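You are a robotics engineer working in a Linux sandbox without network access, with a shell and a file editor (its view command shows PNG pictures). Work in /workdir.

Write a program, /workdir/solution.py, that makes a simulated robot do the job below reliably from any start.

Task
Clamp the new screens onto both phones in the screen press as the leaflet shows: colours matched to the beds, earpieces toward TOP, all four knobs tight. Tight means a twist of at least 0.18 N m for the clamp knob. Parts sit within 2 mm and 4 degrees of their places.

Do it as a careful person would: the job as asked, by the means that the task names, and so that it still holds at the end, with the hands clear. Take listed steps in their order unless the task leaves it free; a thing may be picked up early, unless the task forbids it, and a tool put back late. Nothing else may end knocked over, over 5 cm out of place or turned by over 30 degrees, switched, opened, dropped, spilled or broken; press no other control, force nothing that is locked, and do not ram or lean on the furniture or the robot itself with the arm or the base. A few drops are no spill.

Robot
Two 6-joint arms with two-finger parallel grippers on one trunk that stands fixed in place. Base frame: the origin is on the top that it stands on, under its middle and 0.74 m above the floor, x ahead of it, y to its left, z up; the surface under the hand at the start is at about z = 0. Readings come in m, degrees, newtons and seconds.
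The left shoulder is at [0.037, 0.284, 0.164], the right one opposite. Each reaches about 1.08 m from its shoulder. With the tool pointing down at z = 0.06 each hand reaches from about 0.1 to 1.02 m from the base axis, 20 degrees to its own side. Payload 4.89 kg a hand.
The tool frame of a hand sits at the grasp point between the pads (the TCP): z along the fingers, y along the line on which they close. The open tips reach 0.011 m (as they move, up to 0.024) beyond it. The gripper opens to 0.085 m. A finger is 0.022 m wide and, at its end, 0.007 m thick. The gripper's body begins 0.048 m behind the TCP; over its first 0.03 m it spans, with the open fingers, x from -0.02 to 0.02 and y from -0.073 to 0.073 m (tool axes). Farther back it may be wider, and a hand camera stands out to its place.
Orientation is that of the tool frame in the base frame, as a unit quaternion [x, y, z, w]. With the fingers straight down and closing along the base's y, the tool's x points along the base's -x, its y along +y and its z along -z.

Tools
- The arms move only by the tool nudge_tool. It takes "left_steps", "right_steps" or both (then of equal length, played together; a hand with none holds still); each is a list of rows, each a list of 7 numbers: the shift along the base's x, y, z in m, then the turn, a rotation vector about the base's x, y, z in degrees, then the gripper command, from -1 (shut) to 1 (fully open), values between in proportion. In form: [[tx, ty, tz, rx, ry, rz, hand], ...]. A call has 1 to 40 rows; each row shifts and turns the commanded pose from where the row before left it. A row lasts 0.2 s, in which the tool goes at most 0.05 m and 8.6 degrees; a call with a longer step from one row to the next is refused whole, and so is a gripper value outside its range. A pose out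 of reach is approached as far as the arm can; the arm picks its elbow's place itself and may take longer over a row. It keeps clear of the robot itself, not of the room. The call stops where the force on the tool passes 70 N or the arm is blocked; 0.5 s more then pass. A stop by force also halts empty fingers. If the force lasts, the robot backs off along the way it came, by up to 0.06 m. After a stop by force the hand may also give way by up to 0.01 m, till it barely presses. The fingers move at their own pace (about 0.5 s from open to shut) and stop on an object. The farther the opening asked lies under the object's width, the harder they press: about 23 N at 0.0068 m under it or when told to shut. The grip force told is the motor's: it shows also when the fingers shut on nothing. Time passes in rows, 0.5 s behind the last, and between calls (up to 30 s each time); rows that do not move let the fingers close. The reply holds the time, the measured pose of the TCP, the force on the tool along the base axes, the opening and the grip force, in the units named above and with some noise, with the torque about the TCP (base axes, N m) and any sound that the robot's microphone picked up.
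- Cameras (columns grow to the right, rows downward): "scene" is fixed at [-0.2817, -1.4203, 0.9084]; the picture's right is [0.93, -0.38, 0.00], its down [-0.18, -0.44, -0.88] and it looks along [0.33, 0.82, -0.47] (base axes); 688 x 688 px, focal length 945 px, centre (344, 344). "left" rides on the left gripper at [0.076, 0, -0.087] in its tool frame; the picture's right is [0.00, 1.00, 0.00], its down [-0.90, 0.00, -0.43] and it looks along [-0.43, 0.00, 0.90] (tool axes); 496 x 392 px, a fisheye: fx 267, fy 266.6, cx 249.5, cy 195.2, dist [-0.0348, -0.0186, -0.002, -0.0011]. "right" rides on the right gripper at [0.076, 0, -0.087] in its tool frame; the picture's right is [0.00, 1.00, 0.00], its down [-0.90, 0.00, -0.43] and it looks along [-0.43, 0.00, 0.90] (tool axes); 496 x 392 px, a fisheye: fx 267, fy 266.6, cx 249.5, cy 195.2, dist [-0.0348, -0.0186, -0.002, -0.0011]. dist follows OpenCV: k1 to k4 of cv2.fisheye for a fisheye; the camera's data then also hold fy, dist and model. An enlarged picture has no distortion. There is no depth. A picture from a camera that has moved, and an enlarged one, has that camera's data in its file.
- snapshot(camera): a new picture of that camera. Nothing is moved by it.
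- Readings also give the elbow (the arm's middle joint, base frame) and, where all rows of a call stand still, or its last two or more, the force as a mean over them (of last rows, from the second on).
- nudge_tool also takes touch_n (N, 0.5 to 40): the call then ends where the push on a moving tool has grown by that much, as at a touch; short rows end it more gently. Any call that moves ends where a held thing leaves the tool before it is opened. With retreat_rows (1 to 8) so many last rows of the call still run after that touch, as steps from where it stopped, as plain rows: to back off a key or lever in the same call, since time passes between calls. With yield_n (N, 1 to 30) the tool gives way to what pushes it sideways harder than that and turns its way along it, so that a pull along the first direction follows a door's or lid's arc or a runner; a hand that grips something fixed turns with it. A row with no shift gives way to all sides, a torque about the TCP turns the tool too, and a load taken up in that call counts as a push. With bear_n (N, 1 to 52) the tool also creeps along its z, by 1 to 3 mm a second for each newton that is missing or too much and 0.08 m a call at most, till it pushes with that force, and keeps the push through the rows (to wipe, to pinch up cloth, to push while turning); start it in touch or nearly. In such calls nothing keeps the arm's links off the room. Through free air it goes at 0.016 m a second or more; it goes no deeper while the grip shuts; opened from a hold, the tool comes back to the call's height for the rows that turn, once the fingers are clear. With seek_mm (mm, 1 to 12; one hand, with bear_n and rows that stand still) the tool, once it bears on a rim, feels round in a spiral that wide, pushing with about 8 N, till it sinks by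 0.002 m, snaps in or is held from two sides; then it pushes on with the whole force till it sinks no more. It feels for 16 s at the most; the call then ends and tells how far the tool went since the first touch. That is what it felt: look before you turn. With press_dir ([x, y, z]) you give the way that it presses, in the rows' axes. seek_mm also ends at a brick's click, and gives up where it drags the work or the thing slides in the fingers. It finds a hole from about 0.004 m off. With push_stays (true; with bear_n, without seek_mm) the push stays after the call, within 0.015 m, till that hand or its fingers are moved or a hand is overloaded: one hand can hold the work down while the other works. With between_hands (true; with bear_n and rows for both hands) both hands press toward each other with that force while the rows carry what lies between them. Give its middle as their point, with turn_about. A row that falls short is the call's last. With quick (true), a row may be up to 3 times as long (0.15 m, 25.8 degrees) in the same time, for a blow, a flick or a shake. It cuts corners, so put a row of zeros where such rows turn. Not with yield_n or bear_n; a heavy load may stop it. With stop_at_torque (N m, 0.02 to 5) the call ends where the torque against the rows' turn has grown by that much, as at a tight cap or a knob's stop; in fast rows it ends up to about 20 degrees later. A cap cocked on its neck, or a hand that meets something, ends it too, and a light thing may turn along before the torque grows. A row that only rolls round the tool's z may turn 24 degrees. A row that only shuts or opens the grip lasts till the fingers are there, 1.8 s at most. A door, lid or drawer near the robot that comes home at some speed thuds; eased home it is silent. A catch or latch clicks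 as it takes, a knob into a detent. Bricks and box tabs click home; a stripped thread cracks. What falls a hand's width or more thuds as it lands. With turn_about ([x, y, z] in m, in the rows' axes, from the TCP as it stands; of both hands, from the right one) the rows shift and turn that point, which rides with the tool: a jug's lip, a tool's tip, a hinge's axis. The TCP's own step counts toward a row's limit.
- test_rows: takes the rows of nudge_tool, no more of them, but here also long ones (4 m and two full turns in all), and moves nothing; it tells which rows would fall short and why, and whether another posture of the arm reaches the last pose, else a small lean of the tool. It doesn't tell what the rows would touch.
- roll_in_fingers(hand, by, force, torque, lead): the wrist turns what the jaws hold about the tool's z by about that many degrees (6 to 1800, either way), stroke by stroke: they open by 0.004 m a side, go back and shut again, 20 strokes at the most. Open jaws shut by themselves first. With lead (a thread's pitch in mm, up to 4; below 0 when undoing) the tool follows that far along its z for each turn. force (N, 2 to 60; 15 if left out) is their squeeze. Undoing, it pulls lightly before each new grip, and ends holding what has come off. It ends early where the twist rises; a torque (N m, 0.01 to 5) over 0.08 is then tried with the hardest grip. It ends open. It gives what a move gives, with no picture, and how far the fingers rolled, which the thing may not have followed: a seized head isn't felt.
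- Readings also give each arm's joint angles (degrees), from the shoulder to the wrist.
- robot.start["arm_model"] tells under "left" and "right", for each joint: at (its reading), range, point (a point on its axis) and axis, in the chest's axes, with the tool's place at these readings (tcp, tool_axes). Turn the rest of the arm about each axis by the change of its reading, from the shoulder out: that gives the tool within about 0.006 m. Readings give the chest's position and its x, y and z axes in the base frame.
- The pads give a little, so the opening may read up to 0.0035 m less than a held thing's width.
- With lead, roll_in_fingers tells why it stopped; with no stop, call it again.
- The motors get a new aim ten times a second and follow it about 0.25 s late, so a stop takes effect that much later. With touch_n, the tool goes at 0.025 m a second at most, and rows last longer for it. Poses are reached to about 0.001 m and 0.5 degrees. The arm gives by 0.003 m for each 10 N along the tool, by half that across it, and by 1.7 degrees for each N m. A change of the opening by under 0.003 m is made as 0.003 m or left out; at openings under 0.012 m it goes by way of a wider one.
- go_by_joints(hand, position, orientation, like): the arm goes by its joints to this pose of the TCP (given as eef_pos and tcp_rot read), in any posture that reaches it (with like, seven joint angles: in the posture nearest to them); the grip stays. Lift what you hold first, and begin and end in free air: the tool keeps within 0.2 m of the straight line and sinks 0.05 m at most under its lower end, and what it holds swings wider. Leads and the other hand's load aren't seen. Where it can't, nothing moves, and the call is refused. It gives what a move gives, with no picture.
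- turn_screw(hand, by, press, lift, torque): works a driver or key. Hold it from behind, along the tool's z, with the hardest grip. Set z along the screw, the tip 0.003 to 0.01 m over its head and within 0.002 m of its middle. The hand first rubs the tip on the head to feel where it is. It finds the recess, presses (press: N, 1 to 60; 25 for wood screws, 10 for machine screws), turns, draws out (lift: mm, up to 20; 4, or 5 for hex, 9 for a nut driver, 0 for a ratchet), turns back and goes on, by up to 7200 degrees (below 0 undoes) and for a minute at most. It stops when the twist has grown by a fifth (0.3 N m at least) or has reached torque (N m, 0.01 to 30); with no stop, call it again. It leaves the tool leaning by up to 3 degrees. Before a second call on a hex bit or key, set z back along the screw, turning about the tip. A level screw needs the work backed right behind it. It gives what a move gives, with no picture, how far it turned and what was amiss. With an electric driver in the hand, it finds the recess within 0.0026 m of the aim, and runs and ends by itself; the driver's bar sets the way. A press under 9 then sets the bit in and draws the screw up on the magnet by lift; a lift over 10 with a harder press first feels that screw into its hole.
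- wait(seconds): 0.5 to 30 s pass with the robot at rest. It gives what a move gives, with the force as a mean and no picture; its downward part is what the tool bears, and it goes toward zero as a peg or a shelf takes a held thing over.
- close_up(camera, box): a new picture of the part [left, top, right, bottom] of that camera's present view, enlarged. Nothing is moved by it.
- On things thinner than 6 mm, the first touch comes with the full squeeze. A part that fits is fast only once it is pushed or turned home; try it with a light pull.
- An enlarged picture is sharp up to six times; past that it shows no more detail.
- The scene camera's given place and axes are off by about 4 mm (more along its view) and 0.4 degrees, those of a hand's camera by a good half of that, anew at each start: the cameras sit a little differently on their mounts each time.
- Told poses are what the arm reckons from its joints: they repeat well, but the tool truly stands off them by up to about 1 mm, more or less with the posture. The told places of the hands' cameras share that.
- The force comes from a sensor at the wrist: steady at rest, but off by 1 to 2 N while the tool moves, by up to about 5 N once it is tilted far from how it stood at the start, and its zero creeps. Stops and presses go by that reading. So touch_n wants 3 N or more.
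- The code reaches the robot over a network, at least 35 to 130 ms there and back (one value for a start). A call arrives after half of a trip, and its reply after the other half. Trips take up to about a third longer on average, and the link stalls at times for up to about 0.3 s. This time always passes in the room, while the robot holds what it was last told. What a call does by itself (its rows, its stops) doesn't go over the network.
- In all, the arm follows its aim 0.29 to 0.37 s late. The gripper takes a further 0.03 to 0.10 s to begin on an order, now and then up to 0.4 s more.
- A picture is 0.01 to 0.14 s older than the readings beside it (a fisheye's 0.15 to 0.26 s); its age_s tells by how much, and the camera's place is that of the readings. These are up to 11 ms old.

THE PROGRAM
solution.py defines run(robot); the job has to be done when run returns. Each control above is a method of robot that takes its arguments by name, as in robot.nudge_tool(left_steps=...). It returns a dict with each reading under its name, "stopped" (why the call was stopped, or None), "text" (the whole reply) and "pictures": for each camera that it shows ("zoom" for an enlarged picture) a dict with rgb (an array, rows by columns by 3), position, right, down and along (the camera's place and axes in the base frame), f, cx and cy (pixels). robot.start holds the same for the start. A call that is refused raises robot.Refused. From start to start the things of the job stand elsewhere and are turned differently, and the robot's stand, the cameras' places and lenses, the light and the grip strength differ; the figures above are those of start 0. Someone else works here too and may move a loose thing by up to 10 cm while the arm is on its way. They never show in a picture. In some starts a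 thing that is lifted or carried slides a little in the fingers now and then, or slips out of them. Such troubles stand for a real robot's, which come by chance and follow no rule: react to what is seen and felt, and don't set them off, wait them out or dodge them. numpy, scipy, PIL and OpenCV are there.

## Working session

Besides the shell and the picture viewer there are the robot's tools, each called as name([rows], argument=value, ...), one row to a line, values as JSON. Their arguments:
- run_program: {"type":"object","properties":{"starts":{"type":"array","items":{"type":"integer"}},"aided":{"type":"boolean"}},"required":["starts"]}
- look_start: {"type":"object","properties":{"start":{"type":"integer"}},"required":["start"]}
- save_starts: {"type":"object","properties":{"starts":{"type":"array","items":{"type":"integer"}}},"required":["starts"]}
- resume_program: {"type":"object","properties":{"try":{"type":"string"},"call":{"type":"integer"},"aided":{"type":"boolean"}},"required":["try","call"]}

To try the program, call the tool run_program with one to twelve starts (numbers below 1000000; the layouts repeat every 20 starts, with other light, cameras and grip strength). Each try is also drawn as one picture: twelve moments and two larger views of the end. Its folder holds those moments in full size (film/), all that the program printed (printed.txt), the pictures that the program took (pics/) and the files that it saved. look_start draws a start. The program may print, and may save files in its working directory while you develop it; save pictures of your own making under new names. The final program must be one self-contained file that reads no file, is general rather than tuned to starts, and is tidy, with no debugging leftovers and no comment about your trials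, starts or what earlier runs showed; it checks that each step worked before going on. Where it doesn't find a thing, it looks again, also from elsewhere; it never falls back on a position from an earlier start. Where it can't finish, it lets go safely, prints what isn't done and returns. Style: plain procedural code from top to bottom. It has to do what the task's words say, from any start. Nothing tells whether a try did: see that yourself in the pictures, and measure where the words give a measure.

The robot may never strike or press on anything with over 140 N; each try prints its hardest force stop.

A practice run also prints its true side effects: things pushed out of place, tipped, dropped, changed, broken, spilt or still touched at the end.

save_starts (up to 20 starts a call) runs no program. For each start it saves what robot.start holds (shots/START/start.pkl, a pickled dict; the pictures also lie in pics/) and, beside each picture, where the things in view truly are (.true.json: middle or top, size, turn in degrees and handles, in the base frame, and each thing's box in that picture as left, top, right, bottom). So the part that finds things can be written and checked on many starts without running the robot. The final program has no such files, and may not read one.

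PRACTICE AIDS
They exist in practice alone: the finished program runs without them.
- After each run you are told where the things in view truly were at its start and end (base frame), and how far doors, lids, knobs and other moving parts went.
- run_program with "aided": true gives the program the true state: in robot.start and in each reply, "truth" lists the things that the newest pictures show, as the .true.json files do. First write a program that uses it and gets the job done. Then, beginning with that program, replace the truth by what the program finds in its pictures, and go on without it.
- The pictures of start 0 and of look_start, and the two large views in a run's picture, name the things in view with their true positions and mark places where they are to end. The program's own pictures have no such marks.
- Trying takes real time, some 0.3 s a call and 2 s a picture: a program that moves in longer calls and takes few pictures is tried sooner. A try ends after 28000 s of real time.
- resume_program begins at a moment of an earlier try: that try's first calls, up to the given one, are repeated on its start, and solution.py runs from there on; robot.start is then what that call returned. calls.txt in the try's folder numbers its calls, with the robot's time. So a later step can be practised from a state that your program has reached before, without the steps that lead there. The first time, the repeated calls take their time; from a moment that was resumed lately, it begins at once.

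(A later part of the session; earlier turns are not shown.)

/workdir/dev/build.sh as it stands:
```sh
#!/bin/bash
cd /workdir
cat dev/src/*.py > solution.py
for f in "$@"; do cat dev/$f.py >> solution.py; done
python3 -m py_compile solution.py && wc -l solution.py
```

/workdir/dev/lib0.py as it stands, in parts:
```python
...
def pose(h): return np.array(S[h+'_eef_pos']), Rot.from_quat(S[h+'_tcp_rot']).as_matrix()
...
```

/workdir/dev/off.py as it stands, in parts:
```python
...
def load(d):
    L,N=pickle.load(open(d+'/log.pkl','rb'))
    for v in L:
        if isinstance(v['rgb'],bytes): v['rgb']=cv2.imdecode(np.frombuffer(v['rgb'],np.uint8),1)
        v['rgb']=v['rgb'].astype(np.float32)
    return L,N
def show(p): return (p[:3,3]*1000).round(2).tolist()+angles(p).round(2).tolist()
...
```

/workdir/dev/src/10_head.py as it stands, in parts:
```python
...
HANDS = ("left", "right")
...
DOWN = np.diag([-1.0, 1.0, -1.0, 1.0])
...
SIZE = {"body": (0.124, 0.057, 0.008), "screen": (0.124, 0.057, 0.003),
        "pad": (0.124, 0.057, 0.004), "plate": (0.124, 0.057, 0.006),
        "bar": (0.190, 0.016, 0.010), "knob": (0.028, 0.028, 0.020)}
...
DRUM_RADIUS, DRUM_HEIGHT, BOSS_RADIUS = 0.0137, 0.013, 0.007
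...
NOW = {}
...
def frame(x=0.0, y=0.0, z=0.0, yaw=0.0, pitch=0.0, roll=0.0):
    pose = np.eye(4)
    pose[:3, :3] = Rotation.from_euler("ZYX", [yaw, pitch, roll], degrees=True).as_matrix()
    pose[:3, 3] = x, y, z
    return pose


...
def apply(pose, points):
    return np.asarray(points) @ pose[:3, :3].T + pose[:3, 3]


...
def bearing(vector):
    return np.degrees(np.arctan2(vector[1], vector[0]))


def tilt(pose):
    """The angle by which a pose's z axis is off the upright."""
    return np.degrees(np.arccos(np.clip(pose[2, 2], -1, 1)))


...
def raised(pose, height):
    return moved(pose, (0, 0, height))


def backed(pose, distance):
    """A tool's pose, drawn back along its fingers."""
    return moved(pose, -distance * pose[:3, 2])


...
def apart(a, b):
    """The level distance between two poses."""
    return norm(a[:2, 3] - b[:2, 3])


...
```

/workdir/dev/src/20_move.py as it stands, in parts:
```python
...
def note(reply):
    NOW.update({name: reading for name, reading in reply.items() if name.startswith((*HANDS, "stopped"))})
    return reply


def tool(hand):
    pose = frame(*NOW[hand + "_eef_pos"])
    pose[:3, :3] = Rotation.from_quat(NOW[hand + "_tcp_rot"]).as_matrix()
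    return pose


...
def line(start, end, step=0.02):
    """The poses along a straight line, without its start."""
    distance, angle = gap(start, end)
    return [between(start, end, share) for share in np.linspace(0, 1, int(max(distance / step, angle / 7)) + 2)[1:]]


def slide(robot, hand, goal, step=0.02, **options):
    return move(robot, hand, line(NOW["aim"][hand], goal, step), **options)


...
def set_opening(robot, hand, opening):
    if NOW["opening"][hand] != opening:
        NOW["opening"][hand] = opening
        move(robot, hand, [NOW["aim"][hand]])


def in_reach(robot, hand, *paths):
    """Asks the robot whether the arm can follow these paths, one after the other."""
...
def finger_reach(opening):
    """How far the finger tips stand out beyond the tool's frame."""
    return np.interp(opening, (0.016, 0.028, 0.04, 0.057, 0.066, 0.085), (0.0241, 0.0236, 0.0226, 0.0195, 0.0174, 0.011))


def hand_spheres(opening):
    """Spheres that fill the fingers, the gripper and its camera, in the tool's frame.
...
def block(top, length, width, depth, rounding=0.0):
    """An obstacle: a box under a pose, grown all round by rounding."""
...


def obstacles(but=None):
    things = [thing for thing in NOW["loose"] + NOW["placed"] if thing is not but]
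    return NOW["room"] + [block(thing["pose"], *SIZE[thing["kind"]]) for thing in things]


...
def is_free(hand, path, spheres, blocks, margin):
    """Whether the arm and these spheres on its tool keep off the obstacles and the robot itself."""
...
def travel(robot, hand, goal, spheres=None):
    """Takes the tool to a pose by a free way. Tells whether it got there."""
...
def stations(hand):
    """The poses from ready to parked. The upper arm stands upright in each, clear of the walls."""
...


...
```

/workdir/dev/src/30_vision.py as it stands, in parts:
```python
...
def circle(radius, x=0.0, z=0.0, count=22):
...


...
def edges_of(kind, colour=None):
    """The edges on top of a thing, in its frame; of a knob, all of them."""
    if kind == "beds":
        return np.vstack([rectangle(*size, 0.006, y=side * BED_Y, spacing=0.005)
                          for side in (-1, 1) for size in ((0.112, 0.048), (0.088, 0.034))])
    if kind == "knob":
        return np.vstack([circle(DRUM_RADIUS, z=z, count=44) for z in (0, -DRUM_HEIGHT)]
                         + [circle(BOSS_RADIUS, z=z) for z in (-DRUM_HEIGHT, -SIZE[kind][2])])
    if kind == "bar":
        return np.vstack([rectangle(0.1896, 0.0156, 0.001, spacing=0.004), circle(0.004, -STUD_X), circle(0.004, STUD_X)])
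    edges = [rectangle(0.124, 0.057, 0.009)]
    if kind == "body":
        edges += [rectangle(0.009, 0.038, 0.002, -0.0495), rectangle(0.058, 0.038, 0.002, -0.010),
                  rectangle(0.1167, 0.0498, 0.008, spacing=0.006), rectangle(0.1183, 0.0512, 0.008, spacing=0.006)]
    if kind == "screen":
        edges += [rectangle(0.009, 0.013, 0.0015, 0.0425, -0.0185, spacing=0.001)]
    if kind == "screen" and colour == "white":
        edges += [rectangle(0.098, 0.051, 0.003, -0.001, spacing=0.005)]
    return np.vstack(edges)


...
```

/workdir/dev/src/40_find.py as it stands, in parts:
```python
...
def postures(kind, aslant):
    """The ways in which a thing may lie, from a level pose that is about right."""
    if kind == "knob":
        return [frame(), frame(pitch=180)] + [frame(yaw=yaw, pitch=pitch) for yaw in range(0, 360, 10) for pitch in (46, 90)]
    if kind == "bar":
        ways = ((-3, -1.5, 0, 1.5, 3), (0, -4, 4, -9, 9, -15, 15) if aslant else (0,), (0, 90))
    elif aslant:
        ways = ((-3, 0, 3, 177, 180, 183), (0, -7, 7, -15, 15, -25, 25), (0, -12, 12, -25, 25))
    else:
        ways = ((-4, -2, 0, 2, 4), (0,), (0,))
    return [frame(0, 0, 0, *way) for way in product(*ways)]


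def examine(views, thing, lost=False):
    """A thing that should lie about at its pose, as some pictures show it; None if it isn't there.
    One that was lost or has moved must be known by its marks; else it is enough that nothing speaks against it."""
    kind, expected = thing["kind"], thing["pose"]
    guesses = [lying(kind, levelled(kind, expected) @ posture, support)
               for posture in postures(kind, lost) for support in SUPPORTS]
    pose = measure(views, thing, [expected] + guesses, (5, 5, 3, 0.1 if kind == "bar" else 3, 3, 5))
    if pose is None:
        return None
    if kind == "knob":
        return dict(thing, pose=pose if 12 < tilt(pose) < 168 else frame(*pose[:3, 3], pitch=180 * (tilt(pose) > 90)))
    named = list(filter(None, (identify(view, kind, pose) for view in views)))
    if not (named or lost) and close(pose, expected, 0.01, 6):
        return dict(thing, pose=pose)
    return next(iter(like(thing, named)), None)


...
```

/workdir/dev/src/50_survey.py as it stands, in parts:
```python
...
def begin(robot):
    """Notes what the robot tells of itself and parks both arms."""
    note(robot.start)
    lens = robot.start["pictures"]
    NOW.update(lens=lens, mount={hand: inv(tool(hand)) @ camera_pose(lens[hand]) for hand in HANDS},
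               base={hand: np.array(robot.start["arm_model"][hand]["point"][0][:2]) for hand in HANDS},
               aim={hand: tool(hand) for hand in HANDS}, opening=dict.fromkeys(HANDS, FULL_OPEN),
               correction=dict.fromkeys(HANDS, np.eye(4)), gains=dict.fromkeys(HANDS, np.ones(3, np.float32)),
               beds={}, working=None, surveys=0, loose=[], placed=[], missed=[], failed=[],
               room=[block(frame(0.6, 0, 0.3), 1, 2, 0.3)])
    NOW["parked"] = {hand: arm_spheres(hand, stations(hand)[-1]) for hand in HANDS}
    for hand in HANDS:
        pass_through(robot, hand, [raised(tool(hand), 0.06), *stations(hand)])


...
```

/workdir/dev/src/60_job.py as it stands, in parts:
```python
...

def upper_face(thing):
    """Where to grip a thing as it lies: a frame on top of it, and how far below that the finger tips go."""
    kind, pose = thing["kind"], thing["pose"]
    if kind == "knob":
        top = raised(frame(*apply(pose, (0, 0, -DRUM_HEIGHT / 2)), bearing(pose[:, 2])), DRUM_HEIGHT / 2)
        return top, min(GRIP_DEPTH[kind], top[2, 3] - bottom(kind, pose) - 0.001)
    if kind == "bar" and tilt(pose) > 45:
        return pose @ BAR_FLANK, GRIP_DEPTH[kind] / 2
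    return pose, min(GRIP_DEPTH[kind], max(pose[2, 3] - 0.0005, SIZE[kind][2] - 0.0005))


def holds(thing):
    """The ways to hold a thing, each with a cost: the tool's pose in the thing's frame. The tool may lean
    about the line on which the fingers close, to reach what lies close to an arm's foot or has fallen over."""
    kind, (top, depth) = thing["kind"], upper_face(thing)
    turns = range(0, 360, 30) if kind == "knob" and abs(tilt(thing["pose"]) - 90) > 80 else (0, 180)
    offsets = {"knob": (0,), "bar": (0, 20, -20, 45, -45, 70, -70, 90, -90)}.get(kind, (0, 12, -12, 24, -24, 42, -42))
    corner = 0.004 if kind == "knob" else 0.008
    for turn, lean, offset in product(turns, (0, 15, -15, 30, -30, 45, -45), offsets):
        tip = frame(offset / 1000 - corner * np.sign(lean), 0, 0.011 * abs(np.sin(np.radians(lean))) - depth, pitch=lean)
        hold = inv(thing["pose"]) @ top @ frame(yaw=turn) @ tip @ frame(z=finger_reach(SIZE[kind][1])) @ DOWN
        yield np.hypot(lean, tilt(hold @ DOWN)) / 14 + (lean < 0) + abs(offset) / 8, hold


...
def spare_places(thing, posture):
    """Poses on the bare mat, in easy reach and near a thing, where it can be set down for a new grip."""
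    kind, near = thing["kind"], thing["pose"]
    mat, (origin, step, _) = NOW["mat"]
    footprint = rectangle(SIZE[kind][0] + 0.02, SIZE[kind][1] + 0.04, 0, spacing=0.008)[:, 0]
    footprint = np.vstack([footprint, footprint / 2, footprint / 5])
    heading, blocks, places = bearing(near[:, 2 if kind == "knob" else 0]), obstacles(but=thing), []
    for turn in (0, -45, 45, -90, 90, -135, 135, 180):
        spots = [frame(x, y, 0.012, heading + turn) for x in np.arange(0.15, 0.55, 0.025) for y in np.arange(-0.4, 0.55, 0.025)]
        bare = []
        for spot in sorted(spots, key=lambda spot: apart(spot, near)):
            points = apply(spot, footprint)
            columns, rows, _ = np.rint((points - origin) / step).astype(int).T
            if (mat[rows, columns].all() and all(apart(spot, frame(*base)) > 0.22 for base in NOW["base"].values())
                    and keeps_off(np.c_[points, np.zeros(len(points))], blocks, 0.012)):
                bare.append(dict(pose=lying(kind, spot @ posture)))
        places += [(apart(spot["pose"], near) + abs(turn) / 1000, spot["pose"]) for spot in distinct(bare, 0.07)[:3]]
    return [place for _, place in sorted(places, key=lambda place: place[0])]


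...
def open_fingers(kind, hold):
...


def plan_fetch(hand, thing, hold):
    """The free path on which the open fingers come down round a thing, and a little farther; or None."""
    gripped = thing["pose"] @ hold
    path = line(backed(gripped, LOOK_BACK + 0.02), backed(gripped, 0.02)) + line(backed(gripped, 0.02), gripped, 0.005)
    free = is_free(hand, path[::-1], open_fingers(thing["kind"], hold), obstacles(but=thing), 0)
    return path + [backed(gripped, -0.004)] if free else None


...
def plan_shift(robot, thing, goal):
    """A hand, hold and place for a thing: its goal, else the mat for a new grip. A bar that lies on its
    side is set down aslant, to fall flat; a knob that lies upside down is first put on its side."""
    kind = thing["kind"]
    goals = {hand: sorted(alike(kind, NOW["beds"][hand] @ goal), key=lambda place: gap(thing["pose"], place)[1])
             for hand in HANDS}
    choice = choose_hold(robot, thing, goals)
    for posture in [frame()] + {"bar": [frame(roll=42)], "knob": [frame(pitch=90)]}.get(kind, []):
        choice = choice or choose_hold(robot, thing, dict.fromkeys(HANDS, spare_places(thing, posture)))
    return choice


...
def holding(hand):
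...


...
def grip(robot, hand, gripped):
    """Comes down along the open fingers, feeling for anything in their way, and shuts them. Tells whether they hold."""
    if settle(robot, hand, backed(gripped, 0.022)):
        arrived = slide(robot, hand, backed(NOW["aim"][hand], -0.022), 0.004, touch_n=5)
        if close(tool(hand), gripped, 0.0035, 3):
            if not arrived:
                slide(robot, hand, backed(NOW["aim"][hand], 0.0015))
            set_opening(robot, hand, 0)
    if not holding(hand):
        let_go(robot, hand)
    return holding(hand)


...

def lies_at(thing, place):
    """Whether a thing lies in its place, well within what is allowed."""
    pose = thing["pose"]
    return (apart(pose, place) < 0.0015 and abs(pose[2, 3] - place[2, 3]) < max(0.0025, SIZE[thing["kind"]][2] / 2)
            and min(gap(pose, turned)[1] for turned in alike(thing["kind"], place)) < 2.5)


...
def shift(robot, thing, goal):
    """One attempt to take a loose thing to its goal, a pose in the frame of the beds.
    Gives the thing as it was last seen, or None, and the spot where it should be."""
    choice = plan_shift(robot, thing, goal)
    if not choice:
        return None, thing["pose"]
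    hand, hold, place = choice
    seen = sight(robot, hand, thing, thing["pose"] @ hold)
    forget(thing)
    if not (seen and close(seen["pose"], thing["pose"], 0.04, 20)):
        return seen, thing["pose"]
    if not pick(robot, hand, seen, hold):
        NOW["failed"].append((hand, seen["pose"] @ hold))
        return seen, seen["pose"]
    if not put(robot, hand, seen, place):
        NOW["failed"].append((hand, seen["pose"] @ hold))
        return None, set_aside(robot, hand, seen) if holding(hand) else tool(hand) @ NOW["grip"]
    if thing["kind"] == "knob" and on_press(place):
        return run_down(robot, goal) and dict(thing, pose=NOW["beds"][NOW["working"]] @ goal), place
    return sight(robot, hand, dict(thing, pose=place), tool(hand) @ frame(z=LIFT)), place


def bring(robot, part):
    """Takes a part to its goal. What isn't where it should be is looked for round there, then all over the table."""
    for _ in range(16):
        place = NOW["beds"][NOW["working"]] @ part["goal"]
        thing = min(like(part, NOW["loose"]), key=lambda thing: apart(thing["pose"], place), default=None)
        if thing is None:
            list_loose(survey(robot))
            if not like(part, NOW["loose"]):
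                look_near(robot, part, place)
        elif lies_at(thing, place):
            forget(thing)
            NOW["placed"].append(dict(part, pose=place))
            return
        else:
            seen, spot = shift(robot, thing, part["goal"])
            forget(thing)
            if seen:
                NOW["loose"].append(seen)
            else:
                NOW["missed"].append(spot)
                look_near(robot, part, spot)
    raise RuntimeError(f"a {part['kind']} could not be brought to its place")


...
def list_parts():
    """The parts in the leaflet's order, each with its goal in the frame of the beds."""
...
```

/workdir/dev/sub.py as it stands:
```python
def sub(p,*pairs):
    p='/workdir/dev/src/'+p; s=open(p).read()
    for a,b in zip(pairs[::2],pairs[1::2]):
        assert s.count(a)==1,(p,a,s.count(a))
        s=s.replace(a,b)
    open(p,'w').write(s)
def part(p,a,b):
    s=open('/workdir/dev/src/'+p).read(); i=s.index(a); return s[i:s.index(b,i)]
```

```bash
cd /workdir; cat > /tmp/e.py <<'E'
import sys; sys.path.insert(0,'dev')
from sub import *
sub('40_find.py','''        return [frame(), frame(pitch=180)] + [frame(yaw=yaw, pitch=pitch) for yaw in range(0, 360, 10) for pitch in (46, 90)]
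''','''        steps = {0: 360, 22: 30, 46: 10, 68: 30, 90: 10, 112: 30, 135: 30, 158: 30, 180: 360}
        return [frame(yaw=yaw, pitch=pitch) for pitch, step in steps.items() for yaw in range(0, 360, step)]
''','''        return dict(thing, pose=pose if 12 < tilt(pose) < 168 else frame(*pose[:3, 3], pitch=180 * (tilt(pose) > 90)))
''','''        turn = (bearing(pose[:, 2]), tilt(pose)) if 10 < tilt(pose) < 170 else (0, 180 * (tilt(pose) > 90))
        return dict(thing, pose=frame(*pose[:3, 3], *turn))
''')
sub('30_vision.py','''                         + [circle(BOSS_RADIUS, z=z) for z in (-DRUM_HEIGHT, -SIZE[kind][2])])
''','''                         + [circle(BOSS_RADIUS, z=z) for z in (-DRUM_HEIGHT, -SIZE[kind][2])]
                         + [circle(0.003, z=-SIZE[kind][2], count=12)])
''')
sub('20_move.py','''def obstacles(but=None):
    things = [thing for thing in NOW["loose"] + NOW["placed"] if thing is not but]
    return NOW["room"] + [block(thing["pose"], *SIZE[thing["kind"]]) for thing in things]
''','''def obstacles(but=None, sunk=0.0):
    """The room and the parts, the loose ones taken to lie lower by sunk."""
    things = [(thing["kind"], raised(thing["pose"], -sunk)) for thing in NOW["loose"] if thing is not but]
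    things += [(thing["kind"], thing["pose"]) for thing in NOW["placed"]]
    return NOW["room"] + [block(pose, *SIZE[kind]) for kind, pose in things]
''')
sub('50_survey.py','missed=[], failed=[],','missed=[], failed=[], blocked=[],')
sub('60_job.py','''def upper_face(thing):''','''def on_end(thing):
    """Whether a thing is a knob that stands about upright or upside down."""
    return thing["kind"] == "knob" and abs(tilt(thing["pose"]) - 90) > 65


def upper_face(thing):''',
'''        top = raised(frame(*apply(pose, (0, 0, -DRUM_HEIGHT / 2)), bearing(pose[:, 2])), DRUM_HEIGHT / 2)
''','''        upright = -180 * (tilt(pose) > 90) if on_end(thing) else -tilt(pose)
        top = pose @ frame(z=-DRUM_HEIGHT / 2, pitch=upright) @ frame(z=DRUM_HEIGHT / 2)
''','''if kind == "knob" and abs(tilt(thing["pose"]) - 90) > 80 else (0, 180)''','''if on_end(thing) else (0, 180)''',
'''    return [place for _, place in sorted(places, key=lambda place: place[0])]
''','''    spins = range(0, 360, 30) if kind == "knob" and on_end(thing) and not on_end(dict(thing, pose=posture)) else (0,)
    return [place @ frame(yaw=spin) for _, place in sorted(places, key=lambda place: place[0]) for spin in spins]
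''',
'''def plan_fetch(hand, thing, hold):
    """The free path on which the open fingers come down round a thing, and a little farther; or None."""
''','''def is_blocked(pose):
    """Whether the fingers have met something on their way down to about this pose."""
    return any(apart(backed(pose, -0.02), backed(other, -0.02)) < 0.015 and abs(pose[:3, 1] @ other[:3, 1]) > 0.9
               for other in NOW["blocked"])


def plan_fetch(hand, thing, hold):
    """The free path on which the open fingers come down round a thing, and a little farther; or None."""
''',
'''open_fingers(thing["kind"], hold), obstacles(but=thing), 0)
    return path + [backed(gripped, -0.004)] if free else None''',
'''open_fingers(thing["kind"], hold), obstacles(thing, 0.005), 0)
    return path + [backed(gripped, -0.004)] if free and not is_blocked(gripped) else None''',
'''    side is set down aslant, to fall flat; a knob that lies upside down is first put on its side."""''',
'''    side is set down aslant, to fall flat. A knob that lies upside down is put on its side, if need be by two steps."""''',
'''"knob": [frame(pitch=90)]}''','''"knob": [frame(pitch=90), frame(pitch=180)]}''',
'''            set_opening(robot, hand, 0)
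    if not holding(hand):
''','''            set_opening(robot, hand, 0)
        else:
            NOW["blocked"].append(gripped)
    if not holding(hand):
''',
'''def lies_at(thing, place):''','''def shove(robot, thing):
    """Pushes a thing that the fingers can't get round a little way, best downhill and toward the bare mat."""
    kind, (top, depth) = thing["kind"], upper_face(thing)
    aim = next(iter(spare_places(thing, frame())), NOW["press"])
    edges = [top @ frame(yaw=90 * quarter) @ frame(-SIZE[kind][quarter % 2] / 2) for quarter in range(4)]
    edges.sort(key=lambda edge: edge[2, 0] - 0.2 * np.cos(np.radians(bearing(edge[:, 0]) - bearing((aim - top)[:, 3]))))
    for edge, hand, turn in product(edges, HANDS, (90, 270)):
        behind = frame(*edge[:3, 3], bearing(edge[:, 0])) @ frame(z=finger_reach(0) - min(depth, SIZE[kind][2] - 0.001))
        start, end = (behind @ frame(x, yaw=turn) @ DOWN for x in (-0.014, 0.03))
        path = line(raised(start, 0.06), start) + line(start, end)
        if is_blocked(start) or not is_free(hand, path, hand_spheres(0), obstacles(thing, 0.005), 0):
            continue
        use(robot, hand)
        set_opening(robot, hand, 0)
        if travel(robot, hand, path[0]) and in_reach(robot, hand, path):
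            if not all(slide(robot, hand, pose, 0.004, touch_n=4) for pose in (start, end)):
                NOW["blocked"].append(start)
            slide(robot, hand, raised(NOW["aim"][hand], 0.06))
            return


def lies_at(thing, place):''',
'''    if not choice:
        return None, thing["pose"]
''','''    if not choice:
        shove(robot, thing)
        return None, thing["pose"]
''',
'''    for _ in range(16):
''','''    NOW["blocked"] = []
    for _ in range(24):
''')
E
python3 /tmp/e.py; cat > dev/t31.py <<'E'
from off import *
import off
def use(robot,hand): NOW['working']=hand; NOW['aim'][hand]=stations(hand)[0]
off.use=use; off.in_reach=lambda *a: True; off.set_opening=lambda *a: None
for k in (162,164):
    L,N=load(f'runs/026_start{k}'); NOW.update(N); NOW['blocked']=[]; use(None,'left')
    goal=list_parts()[-4]['goal']
    th=NOW['loose'][-1]; p=th['pose']
    turn = (bearing(p[:, 2]), tilt(p)) if 10 < tilt(p) < 170 else (0, 180 * (tilt(p) > 90))
    th['pose']=frame(*p[:3,3],*turn)
    t=time.time(); c=plan_shift(None,th,goal); print(show(th['pose']), c and (c[0],show(th['pose']@c[1]@DOWN),show(c[2]@c[1]@DOWN),show(c[2])),time.time()-t)
L,N=load('runs/026_start162'); NOW.update(N)
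for i,p in ((157,frame(.3117,.1716,.0196,-70.8,46.3)),(159,frame(.3145,.1748,.0199,-12.7,44.1)),(161,frame(.306,.1753,.0222,-159.7,45)),(169,frame(.3032,.1565,.0179,107,88))):
    t=time.time(); r=examine(L[i-1:i+1],dict(kind='knob',colour=None,pose=p)); print(i,r and (show(r['pose']),tilt(r['pose'])),time.time()-t)
E
python3 dev/t31.py
```

```text
[380.82, 222.3, 4.46, 180.0, 0.0, 180.0] ('left', [391.81, 215.96, 29.92, -30.0, 45.0, 0.0], [449.53, 225.0, 26.39, -0.0, -45.0, 0.0], [475.0, 225.0, 13.7, -90.0, 60.0, -90.0]) 5.91071081161499
[205.64, 192.77, 4.59, -82.76, 13.43, 180.0] ('right', [204.75, 199.79, 29.56, 97.24, 31.57, 0.0], [152.85, 127.54, 26.39, 97.24, -45.0, -0.0], [150.0, 150.0, 13.7, 97.24, 90.0, 0.0]) 4.884715795516968
157 ([312.5, 175.77, 9.6, 173.92, 22.67, 180.0], np.float64(157.32907818944716)) 5.370506048202515
159 ([312.66, 175.93, 10.17, 174.34, 22.73, 180.0], np.float64(157.27044173040548)) 5.222644329071045
161 ([312.54, 176.09, 9.72, 174.83, 22.68, 180.0], np.float64(157.3189015838204)) 5.348434925079346
169 ([302.63, 157.33, 19.23, 109.48, 87.43, 0.0], np.float64(87.4283617488137)) 5.240659713745117/workdir/dev/t31.py:11: UserWarning: Gimbal lock detected. Setting third angle to zero since it is not possible to uniquely determine all angles.
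  t=time.time(); c=plan_shift(None,th,goal); print(show(th['pose']), c and (c[0],show(th['pose']@c[1]@DOWN),show(c[2]@c[1]@DOWN),show(c[2])),time.time()-t)
```

```bash
cd /workdir; cat > /tmp/e.py <<'E'
import sys; sys.path.insert(0,'dev')
from sub import *
sub('60_job.py','''def on_end(thing):
    """Whether a thing is a knob that stands about upright or upside down."""
    return thing["kind"] == "knob" and abs(tilt(thing["pose"]) - 90) > 65
''','''def on_end(pose):
    """Whether a knob stands about upright or upside down."""
    return abs(tilt(pose) - 90) > 65
''','''(tilt(pose) > 90) if on_end(thing) else''','''(tilt(pose) > 90) if on_end(pose) else''',
'''if on_end(thing) else (0, 180)''','''if kind == "knob" and on_end(thing["pose"]) else (0, 180)''',
'''if kind == "knob" and on_end(thing) and not on_end(dict(thing, pose=posture)) else (0,)''','''if kind == "knob" and not on_end(posture) else (0,)''')
E
python3 /tmp/e.py
cat > dev/cont.tpl <<'E'

def _run(robot):
    N = _pickle.load(open('/workdir/runs/RUN/log.pkl', 'rb'))[1]
    NOW.update({k: v for k, v in N.items() if not k.startswith('_')})
    if STATE is not None: NOW.update({k: v for k, v in N['_states'][STATE].items() if not k.startswith('_')})
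    note(robot.start)
    NOW.update(aim={h: tool(h) for h in HANDS}, opening={h: NOW[h + '_grip_width'] for h in HANDS}, failed=[], blocked=[])
    parts = list_parts()
    for part in parts[len(NOW['placed']):][:COUNT]:
        bring(robot, part)
E
cat > dev/cont.sh <<'E'
#!/bin/bash
# cont.sh run count [state]
cd /workdir; sed -e "s/RUN/$1/; s/COUNT/$2/; s/STATE/${3:-None}/g" dev/cont.tpl > dev/cont.py; dev/build.sh dbg cont; tail -1 runs/$1/calls.txt
E
chmod +x dev/cont.sh; dev/cont.sh 026_start160 1
```

```text
1454 solution.py
728 1072.6 s nudge_tool
```

resume_program(try="026_start160", call=728, aided=true)

```text
start 160: the program crashed; ended at 1785 s after 434 calls; force stops 0; side effects: none; picture: runs/027_start160/film.png
truly, at the start (base frame, m): white phone body middle [0.212, 0.332, 0.015], turned -94.0 degrees; white phone screen middle [0.218, 0.42, 0.012], turned -94.0 degrees; rubber pad middle [0.368, 0.321, 0.013], turned -94.0 degrees; pressure plate middle [0.374, 0.409, 0.014], turned -94.0 degrees; clamp bar middle [0.396, 0.247, 0.005], turned 91.0 degrees; black phone body middle [0.272, -0.048, 0.015], turned -89.0 degrees; black phone screen middle [0.273, -0.136, 0.012], turned -89.0 degrees; rubber pad middle [0.428, -0.047, 0.013], turned -89.0 degrees; pressure plate middle [0.429, -0.135, 0.014], turned -89.0 degrees; clamp bar middle [0.386, -0.395, 0.005], turned -95.0 degrees; clamp knob middle [0.276, 0.567, 0.01], turned 129.0 degrees; clamp knob middle [0.431, 0.551, 0.01], turned 156.0 degrees; clamp knob middle [0.422, -0.258, 0.01], turned -114.0 degrees; clamp knob middle [0.358, -0.315, 0.01], turned -109.0 degrees; press leaflet middle [0.63, 0.08, 0.133], turned -91.0 degrees; ribbed screen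 rest middle [0.35, -0.092, 0.006], turned -89.0 degrees
truly, at the end (base frame, m): white phone body middle [0.368, 0.181, 0.02], turned -90.0 degrees; white phone screen middle [0.368, 0.181, 0.025], turned -90.0 degrees; rubber pad middle [0.368, 0.181, 0.028], turned -90.0 degrees; pressure plate middle [0.368, 0.181, 0.033], turned -90.0 degrees; clamp bar middle [0.396, 0.247, 0.005], turned 91.0 degrees; black phone body middle [0.368, 0.089, 0.02], turned -90.0 degrees; black phone screen middle [0.368, 0.089, 0.025], turned -90.0 degrees; rubber pad middle [0.368, 0.089, 0.029], turned -90.0 degrees; pressure plate middle [0.422, -0.068, 0.011], turned -84.0 degrees; clamp bar middle [0.386, -0.395, 0.005], turned -95.0 degrees; clamp knob middle [0.276, 0.567, 0.01], turned 129.0 degrees; clamp knob middle [0.431, 0.551, 0.01], turned 156.0 degrees; clamp knob middle [0.422, -0.258, 0.01], turned -114.0 degrees; clamp knob middle [0.358, -0.315, 0.01], turned -109.0 degrees; ribbed screen rest middle [0.344, -0.073, 0.006], turned -84.0 degrees; press leaflet middle [0.63, 0.08, 0.133], turned -91.0 degrees
Traceback (most recent call last):
  File "solution.py", line 1441, in run
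    _run(_Robot(robot))
    ~~~~^^^^^^^^^^^^^^^
  File "solution.py", line 1454, in _run
    bring(robot, part)
    ~~~~~^^^^^^^^^^^^^
  File "solution.py", line 1437, in bring
    _br(robot, part)
    ~~~^^^^^^^^^^^^^
  File "solution.py", line 1391, in g
    r = f(*a, **k); after(r, *a, **k); return r
  File "solution.py", line 1291, in bring
    raise RuntimeError(f"a {part['kind']} could not be brought to its place")
RuntimeError: a plate could not be brought to its place
```

```bash
cd /workdir; grep -v "test:" runs/027_start160/dbg.txt | cut -c1-190 | head -70
```

```text
1074.0 #3 CHOOSE plate None [426.2 -96.8 13.2 0.6 -0.1 -8.0] ('left', '[-0.0 -0.0 12.0 -0.0 0.0 -0.0]', '[367.3 88.8 36.6 -0.0 0.0 0.0]') cpu 1
1081.2 #9  sight v1 ('[426.4 -96.6 13.3 0.6 0.2 -8.5]', 'rel', '[0.3 0.1 0.1 0.0 0.3 -0.4]') ((232, 1.0), (232, 1.0))
1093.5 #18     nudge_tool {'touch_n': 5} [0.4262, -0.0936, 0.0327] 0.0692 [0.2, -0.2, 1.6] stopped in row 6 (left hand): touch | 
1095.3 #19  pick False 0.0692
1095.3 #21 CHOOSE plate None [426.4 -96.6 13.3 0.6 0.2 -8.5] ('left', '[24.0 0.0 12.0 0.0 0.0 0.0]', '[367.3 88.8 36.6 -0.0 0.0 0.0]') cpu 2
1101.1 #27  sight v3 ('[426.5 -96.8 13.2 0.6 0.2 -8.6]', 'rel', '[0.0 -0.2 -0.1 -0.0 -0.0 -0.1]') ((232, 1.0), (232, 1.0))
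1113.2 #36     nudge_tool {'touch_n': 5} [0.4505, -0.0941, 0.0327] 0.0692 [0.1, -0.1, 1.4] stopped in row 6 (left hand): touch | 
1115.1 #37  pick False 0.0692
1115.1 #39 CHOOSE plate None [426.5 -96.8 13.2 0.6 0.2 -8.6] ('left', '[-15.0 -0.0 14.2 0.0 15.0 0.0]', '[367.3 88.8 36.6 -0.0 0.0 0.0]') cpu 3
1121.6 #45  sight v5 ('[426.3 -96.6 13.1 0.7 -0.0 -8.5]', 'rel', '[-0.1 0.2 -0.1 0.0 -0.2 0.1]') ((232, 1.0), (232, 1.0))
1133.6 #54     nudge_tool {'touch_n': 5} [0.4131, -0.0931, 0.0349] 0.0692 [0.6, 0.6, 2.6] stopped in row 6 (left hand): touch | 
1135.5 #55  pick False 0.0692
1135.5 #57 CHOOSE plate None [426.3 -96.6 13.1 0.7 -0.0 -8.5] ('left', '[42.0 0.0 12.0 0.0 0.0 -0.0]', '[525.0 -225.0 6.0 0.7 0.0 0.0]') cpu 6
1144.5 #63  sight v7 ('[426.5 -96.7 13.5 0.6 0.3 -8.3]', 'rel', '[0.2 -0.1 0.4 -0.0 0.3 0.2]') ((232, 1.0), (232, 1.0))
1156.6 #72     nudge_tool {'touch_n': 5} [0.4686, -0.0933, 0.0324] 0.0692 [0.0, -0.2, 0.9] stopped in row 6 (left hand): touch | 
1158.5 #73  pick False 0.0692
1158.5 #75 CHOOSE plate None [426.5 -96.7 13.5 0.6 0.3 -8.3] ('left', '[-42.0 -0.0 12.0 -0.0 0.0 -0.0]', '[525.0 -225.0 6.0 0.6 0.0 0.0]') cpu 10
1167.0 #81  sight v9 ('[426.4 -96.6 13.2 0.6 0.1 -8.7]', 'rel', '[-0.1 0.0 -0.3 0.0 -0.2 -0.4]') ((230, 1.0), (230, 1.0))
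1179.1 #90     nudge_tool {'touch_n': 5} [0.3843, -0.0945, 0.0328] 0.0692 [0.6, -0.3, 1.6] stopped in row 6 (left hand): touch | 
1181.0 #91  pick False 0.0692
1181.0 #91 CHOOSE plate None [426.4 -96.6 13.2 0.6 0.1 -8.7] None cpu 14
1195.2 #96     nudge_tool {'touch_n': 4} [0.3504, -0.0971, 0.0321] 0.0 [0.1, -0.2, 1.0] 
1197.0 #97     nudge_tool {'touch_n': 4} [0.3639, -0.097, 0.0324] 0.0 [0.0, 0.2, 0.4] stopped in row 6 (left hand): touch | 
1224.4 #112 NEAR v13 4 plate [426.4 -96.6 13.2 0.6 0.1 -8.7] -> [434.6 -96.7 13.2 0.6 0.1 -7.7] 7 ((464, 1.0), (464, 1.0))
1234.5 #115 CHOOSE plate None [434.6 -96.7 13.2 0.6 0.1 -7.7] ('left', '[45.0 -0.0 14.2 180.0 15.0 0.0]', '[525.0 -225.0 6.0 0.6 0.0 0.0]') cpu 24
1247.6 #122  sight v15 ('[434.7 -97.0 12.9 0.6 0.2 -8.1]', 'rel', '[0.1 -0.2 -0.4 -0.0 0.1 -0.4]') ((216, 0.97), (216, 0.97))
1255.7 #128     nudge_tool {'touch_n': 5} [0.4777, -0.0935, 0.0344] 0.0692 [-1.5, -0.2, 2.9] stopped in row 6 (left hand): touch | 
1257.6 #129  pick False 0.0692
1257.6 #129 CHOOSE plate None [434.7 -97.0 12.9 0.6 0.2 -8.1] None cpu 28
1273.8 #134     nudge_tool {'touch_n': 4} [0.4338, -0.0543, 0.0346] 0.0 [0.3, 0.2, 1.5] stopped in row 13 (left hand): touch | 
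1297.8 #148 NEAR v19 4 plate [434.7 -97.0 12.9 0.6 0.2 -8.1] -> [434.6 -96.8 13.6 0.6 0.1 -7.7] 7 ((464, 1.0), (464, 1.0))
1297.8 #148 CHOOSE plate None [434.6 -96.8 13.6 0.6 0.1 -7.7] None cpu 40
1325.6 #154     nudge_tool {'touch_n': 4} [0.4353, -0.1395, 0.0367] 0.0 [-0.2, 0.4, 0.8] 
1327.6 #155     nudge_tool {'touch_n': 4} [0.4354, -0.1221, 0.0368] 0.0 [0.1, 0.5, 0.3] stopped in row 7 (left hand): touch | 
1348.3 #169 NEAR v23 4 plate [434.6 -96.8 13.6 0.6 0.1 -7.7] -> [433.6 -84.2 12.9 2.3 0.2 -7.9] 7 ((464, 1.0), (464, 1.0))
1355.1 #172 CHOOSE plate None [433.6 -84.2 12.9 2.3 0.2 -7.9] ('left', '[3.0 -0.0 14.2 180.0 15.0 0.0]', '[367.3 88.8 36.6 -0.0 0.0 0.0]') cpu 47
1368.2 #179  sight v25 ('[433.5 -84.2 12.7 2.3 0.0 -8.3]', 'rel', '[-0.1 0.0 -0.2 -0.1 -0.1 -0.4]') ((232, 1.0), (232, 1.0))
1380.2 #188     nudge_tool {'touch_n': 5} [0.434, -0.0809, 0.0346] 0.0688 [-0.6, 0.5, 1.4] stopped in row 6 (left hand): touch | 
1382.1 #189  pick False 0.0688
1382.1 #191 CHOOSE plate None [433.5 -84.2 12.7 2.3 0.0 -8.3] ('left', '[24.0 -0.0 12.0 0.0 0.0 0.0]', '[367.3 88.8 36.6 -0.0 0.0 0.0]') cpu 48
1391.8 #197  sight v27 ('[433.8 -84.4 12.7 2.3 -0.0 -7.3]', 'rel', '[0.3 -0.2 -0.0 0.1 -0.1 1.0]') ((232, 1.0), (232, 1.0))
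1403.9 #206     nudge_tool {'touch_n': 5} [0.458, -0.0817, 0.032] 0.0688 [0.3, 0.5, 1.1] stopped in row 6 (left hand): touch | 
1405.8 #207  pick False 0.0688
1405.8 #209 CHOOSE plate None [433.8 -84.4 12.7 2.3 -0.0 -7.3] ('left', '[-25.8 0.0 14.9 180.0 30.0 0.0]', '[367.3 88.8 36.6 -0.0 0.0 0.0]') cpu 49
1416.3 #215  sight v29 ('[433.8 -84.2 12.3 2.3 -0.3 -7.9]', 'rel', '[-0.0 0.2 -0.4 -0.1 -0.3 -0.6]') ((232, 1.0), (232, 1.0))
1424.4 #221     nudge_tool {'touch_n': 5} [0.4036, -0.0829, 0.0355] 0.0688 [-0.2, 0.2, 1.2] stopped in row 6 (left hand): touch | 
1426.2 #222  pick False 0.0688
1426.2 #224 CHOOSE plate None [433.8 -84.2 12.3 2.3 -0.3 -7.9] ('left', '[42.0 0.0 12.0 0.0 0.0 -0.0]', '[525.0 -225.0 6.0 2.3 0.0 0.0]') cpu 53
1438.8 #230  sight v31 ('[434.0 -84.5 13.0 2.2 0.2 -7.1]', 'rel', '[0.3 -0.4 0.6 0.1 0.6 0.7]') ((232, 1.0), (232, 1.0))
1448.4 #237     nudge_tool {'touch_n': 5} [0.4761, -0.0813, 0.0316] 0.0688 [0.3, 0.6, 0.3] stopped in row 6 (left hand): touch | 
1450.3 #238  pick False 0.0688
1450.3 #238 CHOOSE plate None [434.0 -84.5 13.0 2.2 0.2 -7.1] None cpu 57
1463.8 #243     nudge_tool {'touch_n': 4} [0.5092, -0.0813, 0.0319] 0.0 [0.3, 0.4, 0.8] 
1465.7 #244     nudge_tool {'touch_n': 4} [0.4926, -0.0814, 0.0319] 0.0 [0.3, 0.6, 0.7] stopped in row 7 (left hand): touch | 
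1487.2 #258 NEAR v35 4 plate [434.0 -84.5 13.0 2.2 0.2 -7.1] -> [421.0 -85.3 12.7 2.1 0.1 -8.1] 7 ((464, 1.0), (464, 1.0))
1498.4 #261 CHOOSE plate None [421.0 -85.3 12.7 2.1 0.1 -8.1] ('left', '[-45.0 0.0 14.2 0.0 15.0 0.0]', '[525.0 -225.0 6.0 2.1 0.0 0.0]') cpu 67
1506.4 #267  sight v37 ('[421.2 -85.4 12.7 2.2 -0.1 -7.5]', 'rel', '[0.2 -0.1 -0.1 0.0 -0.2 0.6]') ((214, 0.96), (216, 0.97))
1518.4 #276     nudge_tool {'touch_n': 5} [0.3783, -0.0841, 0.0343] 0.0688 [1.5, 0.1, 2.1] stopped in row 6 (left hand): touch | 
1520.3 #277  pick False 0.0688
1520.3 #277 CHOOSE plate None [421.2 -85.4 12.7 2.2 -0.1 -7.5] None cpu 72
1532.6 #282     nudge_tool {'touch_n': 4} [0.4193, -0.043, 0.0345] 0.0 [1.0, 0.4, 1.2] stopped in row 12 (left hand): touch | 
1556.9 #296 NEAR v41 4 plate [421.2 -85.4 12.7 2.2 -0.1 -7.5] -> [421.0 -85.2 12.8 2.1 0.0 -8.1] 7 ((464, 1.0), (464, 1.0))
1556.9 #296 CHOOSE plate None [421.0 -85.2 12.8 2.1 0.0 -8.1] None cpu 83
1584.0 #302     nudge_tool {'touch_n': 4} [0.4228, -0.1273, 0.0361] 0.0 [0.4, 0.6, 0.6] 
1586.2 #303     nudge_tool {'touch_n': 4} [0.4222, -0.106, 0.0365] 0.0 [0.5, 0.4, 0.2] stopped in row 8 (left hand): touch | 
1607.1 #317 NEAR v45 4 plate [421.0 -85.2 12.8 2.1 0.0 -8.1] -> [416.1 -68.4 13.1 5.7 0.1 -7.8] 7 ((464, 1.0), (464, 1.0))
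1616.2 #320 CHOOSE plate None [416.1 -68.4 13.1 5.7 0.1 -7.8] ('left', '[0.0 0.0 12.0 0.0 0.0 -0.0]', '[367.3 88.8 36.6 -0.0 0.0 0.0]') cpu 92
1623.5 #326  sight v47 ('[416.4 -68.5 13.0 5.7 0.2 -6.9]', 'rel', '[0.2 -0.2 -0.1 -0.0 0.2 0.9]') ((232, 1.0), (232, 1.0))
1635.7 #335     nudge_tool {'touch_n': 5} [0.4164, -0.0664, 0.0315] 0.0688 [0.7, -0.1, 1.5] stopped in row 7 (left hand): touch | 
1637.6 #336  pick False 0.0688
```

```bash
cd /workdir; cat > /tmp/e.py <<'E'
import sys; sys.path.insert(0,'dev')
from sub import *
sub('60_job.py','''            if not all(slide(robot, hand, pose, 0.004, touch_n=4) for pose in (start, end)):
''','''            if not (slide(robot, hand, start, 0.004, touch_n=5) and slide(robot, hand, end, 0.002, touch_n=12)):
''','for x in (-0.014, 0.03))','for x in (-0.014, 0.025))')
E
python3 /tmp/e.py; dev/cont.sh 026_start160 1
```

```text
1454 solution.py
728 1072.6 s nudge_tool
```

resume_program(try="026_start160", call=728, aided=true)

```text
start 160: the program ran to its end; ended at 1359 s after 196 calls; force stops 0; side effects: none; picture: runs/028_start160/film.png
truly, at the start (base frame, m): white phone body middle [0.212, 0.332, 0.015], turned -94.0 degrees; white phone screen middle [0.218, 0.42, 0.012], turned -94.0 degrees; rubber pad middle [0.368, 0.321, 0.013], turned -94.0 degrees; pressure plate middle [0.374, 0.409, 0.014], turned -94.0 degrees; clamp bar middle [0.396, 0.247, 0.005], turned 91.0 degrees; black phone body middle [0.272, -0.048, 0.015], turned -89.0 degrees; black phone screen middle [0.273, -0.136, 0.012], turned -89.0 degrees; rubber pad middle [0.428, -0.047, 0.013], turned -89.0 degrees; pressure plate middle [0.429, -0.135, 0.014], turned -89.0 degrees; clamp bar middle [0.386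, -0.395, 0.005], turned -95.0 degrees; clamp knob middle [0.276, 0.567, 0.01], turned 129.0 degrees; clamp knob middle [0.431, 0.551, 0.01], turned 156.0 degrees; clamp knob middle [0.422, -0.258, 0.01], turned -114.0 degrees; clamp knob middle [0.358, -0.315, 0.01], turned -109.0 degrees; press leaflet middle [0.63, 0.08, 0.133], turned -91.0 degrees; ribbed screen rest middle [0.35, -0.092, 0.006], turned -89.0 degrees
truly, at the end (base frame, m): white phone body middle [0.368, 0.181, 0.02], turned -90.0 degrees; white phone screen middle [0.368, 0.181, 0.025], turned -90.0 degrees; rubber pad middle [0.368, 0.181, 0.028], turned -90.0 degrees; pressure plate middle [0.368, 0.181, 0.033], turned -90.0 degrees; clamp bar middle [0.396, 0.247, 0.005], turned 91.0 degrees; black phone body middle [0.368, 0.089, 0.02], turned -90.0 degrees; black phone screen middle [0.368, 0.089, 0.025], turned -90.0 degrees; rubber pad middle [0.368, 0.089, 0.028], turned -90.0 degrees; pressure plate middle [0.368, 0.089, 0.033], turned -90.0 degrees; clamp bar middle [0.386, -0.395, 0.005], turned -95.0 degrees; clamp knob middle [0.276, 0.567, 0.01], turned 129.0 degrees; clamp knob middle [0.431, 0.551, 0.01], turned 156.0 degrees; clamp knob middle [0.422, -0.258, 0.01], turned -114.0 degrees; clamp knob middle [0.358, -0.315, 0.01], turned -109.0 degrees; ribbed screen rest middle [0.351, -0.091, 0.006], turned -89.0 degrees; press leaflet middle [0.63, 0.08, 0.133], turned -91.0 degrees
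```

```bash
cd /workdir; grep -v "test:" runs/028_start160/dbg.txt | cut -c1-190 | sed -n '21,60p'
```

```text
1177.4 #88 CHOOSE plate None [426.5 -96.6 13.2 0.6 0.2 -8.5] None cpu 14
1191.7 #93     nudge_tool {'touch_n': 5} [0.3504, -0.0976, 0.0332] 0.0 [0.0, 0.1, 0.9] 
1196.9 #94     nudge_tool {'touch_n': 12} [0.3886, -0.0974, 0.0328] 0.0 [-0.6, 0.2, 0.8] 
1224.3 #109 NEAR v13 4 plate [426.5 -96.6 13.2 0.6 0.2 -8.5] -> [456.4 -94.3 13.0 0.6 0.0 -7.7] 7 ((464, 1.0), (464, 1.0))
1234.2 #112 CHOOSE plate None [456.4 -94.3 13.0 0.6 0.0 -7.7] ('left', '[27.0 0.0 14.2 180.0 15.0 0.0]', '[367.3 88.8 36.6 -0.0 0.0 0.0]') cpu 24
1247.3 #119  sight v15 ('[456.3 -94.4 12.9 0.5 -0.1 -8.0]', 'rel', '[-0.1 -0.0 -0.1 -0.1 -0.0 -0.3]') ((228, 0.99), (228, 0.99))
1259.6 #128     nudge_tool {'touch_n': 5} [0.4814, -0.0916, 0.0342] 0.0692 [-0.2, 0.0, 1.0] stopped in row 6 (left hand): touch | 
1261.5 #129  pick False 0.0692
1261.5 #131 CHOOSE plate None [456.3 -94.4 12.9 0.5 -0.1 -8.0] ('left', '[45.0 -0.0 14.2 180.0 15.0 0.0]', '[525.0 -225.0 6.0 0.5 0.0 0.0]') cpu 28
1270.2 #137  sight v17 ('[456.6 -94.4 12.6 0.5 0.2 -7.6]', 'rel', '[0.3 0.1 -0.3 0.0 0.3 0.3]') ((214, 0.96), (214, 0.96))
1282.9 #146     nudge_tool {'touch_n': 5} [0.5008, -0.0917, 0.0273] 0.0692 [-0.6, 0.6, 0.9] 
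1286.7 #148  pick True 0.0573
1292.3 #151  grip v18 [-1.1 0.3 -2.4 0.3 -2.2 -0.0] ((71, 0.96), (71, 0.96))
1300.9 #155     nudge_tool {'touch_n': 4} [0.5707, -0.2248, 0.0224] 0.0573 [0.7, 0.5, 2.5] 
1300.9 #155  lower True [ 0.2 -0.1 -1.1] 0.38
1309.5 #163  sight v20 ('[525.5 -225.2 4.9 0.6 0.1 0.2]', 'rel', '[0.5 -0.2 -1.1 0.1 0.1 0.2]') ((218, 0.97), (218, 0.97))
1309.5 #165 CHOOSE plate None [525.5 -225.2 4.9 0.6 0.1 0.2] ('left', '[-0.0 -0.0 14.0 -0.0 0.0 -0.0]', '[367.3 88.8 36.6 -0.0 0.0 0.0]') cpu 30
1320.0 #171  sight v22 ('[525.5 -225.4 4.5 0.6 -0.4 -0.6]', 'rel', '[-0.1 -0.2 -0.3 0.0 -0.5 -0.8]') ((232, 1.0), (232, 1.0))
1328.8 #177     nudge_tool {'touch_n': 5} [0.5247, -0.2256, 0.0188] 0.0692 [0.4, 0.3, 0.7] 
1332.4 #179  pick True 0.0568
1338.6 #182  grip v23 [0.4 0.2 -3.3 -0.2 0.5 0.2] ((56, 0.74), (96, 0.91))
1350.0 #188     nudge_tool {'touch_n': 4} [0.3662, 0.0883, 0.0539] 0.0568 [0.4, 0.3, 1.4] stopped in row 17 (left hand): touch | 
1350.0 #188  lower True [-0.  -0.4 -0.9] 0.27
1358.6 #196  sight v25 ('[367.2 88.4 35.7 0.0 0.0 -0.3]', 'rel', '[-0.1 -0.4 -0.9 0.0 0.0 -0.3]') ((232, 1.0), (232, 1.0))
1358.6 #196 DONE
1358.6 #196 END tests 60 cpu 32
```

```bash
cd /workdir; dev/cont.sh 026_start164 1; tail -1 runs/026_start162/calls.txt
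```

```text
1454 solution.py
866 1552.6 s nudge_tool
1018 1874.4 s nudge_tool
```

resume_program(try="026_start164", call=866, aided=true)

```text
start 164: the program crashed; ended at 2703 s after 865 calls; force stops 0; side effects: none; picture: runs/029_start164/film.png
truly, at the start (base frame, m): white phone body middle [0.231, 0.241, 0.015], turned -84.0 degrees; white phone screen middle [0.221, 0.329, 0.012], turned -84.0 degrees; rubber pad middle [0.386, 0.259, 0.013], turned -84.0 degrees; pressure plate middle [0.376, 0.346, 0.014], turned -84.0 degrees; clamp bar middle [0.487, 0.472, 0.005], turned -178.0 degrees; black phone body middle [0.202, -0.087, 0.015], turned -85.0 degrees; black phone screen middle [0.209, -0.174, 0.012], turned -85.0 degrees; rubber pad middle [0.357, -0.074, 0.013], turned -85.0 degrees; pressure plate middle [0.364, -0.162, 0.014], turned -85.0 degrees; clamp bar middle [0.211, -0.311, 0.005], turned -101.0 degrees; clamp knob middle [0.335, 0.517, 0.01], turned -148.0 degrees; clamp knob middle [0.232, 0.439, 0.01], turned -17.0 degrees; clamp knob middle [0.502, -0.266, 0.01], turned 157.0 degrees; clamp knob middle [0.528, -0.357, 0.01], turned 125.0 degrees; press leaflet middle [0.591, 0.11, 0.133], turned -88.0 degrees; ribbed screen rest middle [0.303, 0.294, 0.006], turned -84.0 degrees
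truly, at the end (base frame, m): white phone body middle [0.318, 0.131, 0.02], turned -90.0 degrees; white phone screen middle [0.318, 0.131, 0.025], turned -90.0 degrees; rubber pad middle [0.319, 0.131, 0.028], turned -90.0 degrees; pressure plate middle [0.318, 0.131, 0.033], turned -90.0 degrees; clamp bar middle [0.319, 0.13, 0.041], turned 90.0 degrees; black phone body middle [0.318, 0.039, 0.02], turned -90.0 degrees; black phone screen middle [0.318, 0.039, 0.025], turned -90.0 degrees; rubber pad middle [0.318, 0.039, 0.028], turned -90.0 degrees; pressure plate middle [0.318, 0.039, 0.033], turned -90.0 degrees; clamp bar middle [0.318, 0.038, 0.042], turned -90.0 degrees; clamp knob middle [0.335, 0.517, 0.01], turned -148.0 degrees; clamp knob middle [0.152, 0.139, 0.014], turned -169.0 degrees; clamp knob middle [0.502, -0.266, 0.01], turned 157.0 degrees; clamp knob middle [0.528, -0.357, 0.01], turned 125.0 degrees; ribbed screen rest middle [0.304, 0.294, 0.006], turned -84.0 degrees; ribbed screen rest middle [0.283, -0.124, 0.006], turned -85.0 degrees
solution.py:1421: UserWarning: Gimbal lock detected. Setting third angle to zero since it is not possible to uniquely determine all angles.
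  _wrap('plan_shift', lambda r, robot, thing, *a: _say('CHOOSE', thing['kind'], thing['colour'], _show(thing['pose']), r and (r[0], _show(r[1] @ DOWN), _show(r[2])), 'cpu', round(_time.process_time() - _T0)))
Traceback (most recent call last):
  File "solution.py", line 1441, in run
    _run(_Robot(robot))
    ~~~~^^^^^^^^^^^^^^^
  File "solution.py", line 1454, in _run
    bring(robot, part)
    ~~~~~^^^^^^^^^^^^^
  File "solution.py", line 1437, in bring
    _br(robot, part)
    ~~~^^^^^^^^^^^^^
  File "solution.py", line 1391, in g
    r = f(*a, **k); after(r, *a, **k); return r
  File "solution.py", line 1291, in bring
    raise RuntimeError(f"a {part['kind']} could not be brought to its place")
RuntimeError: a knob could not be brought to its place
```

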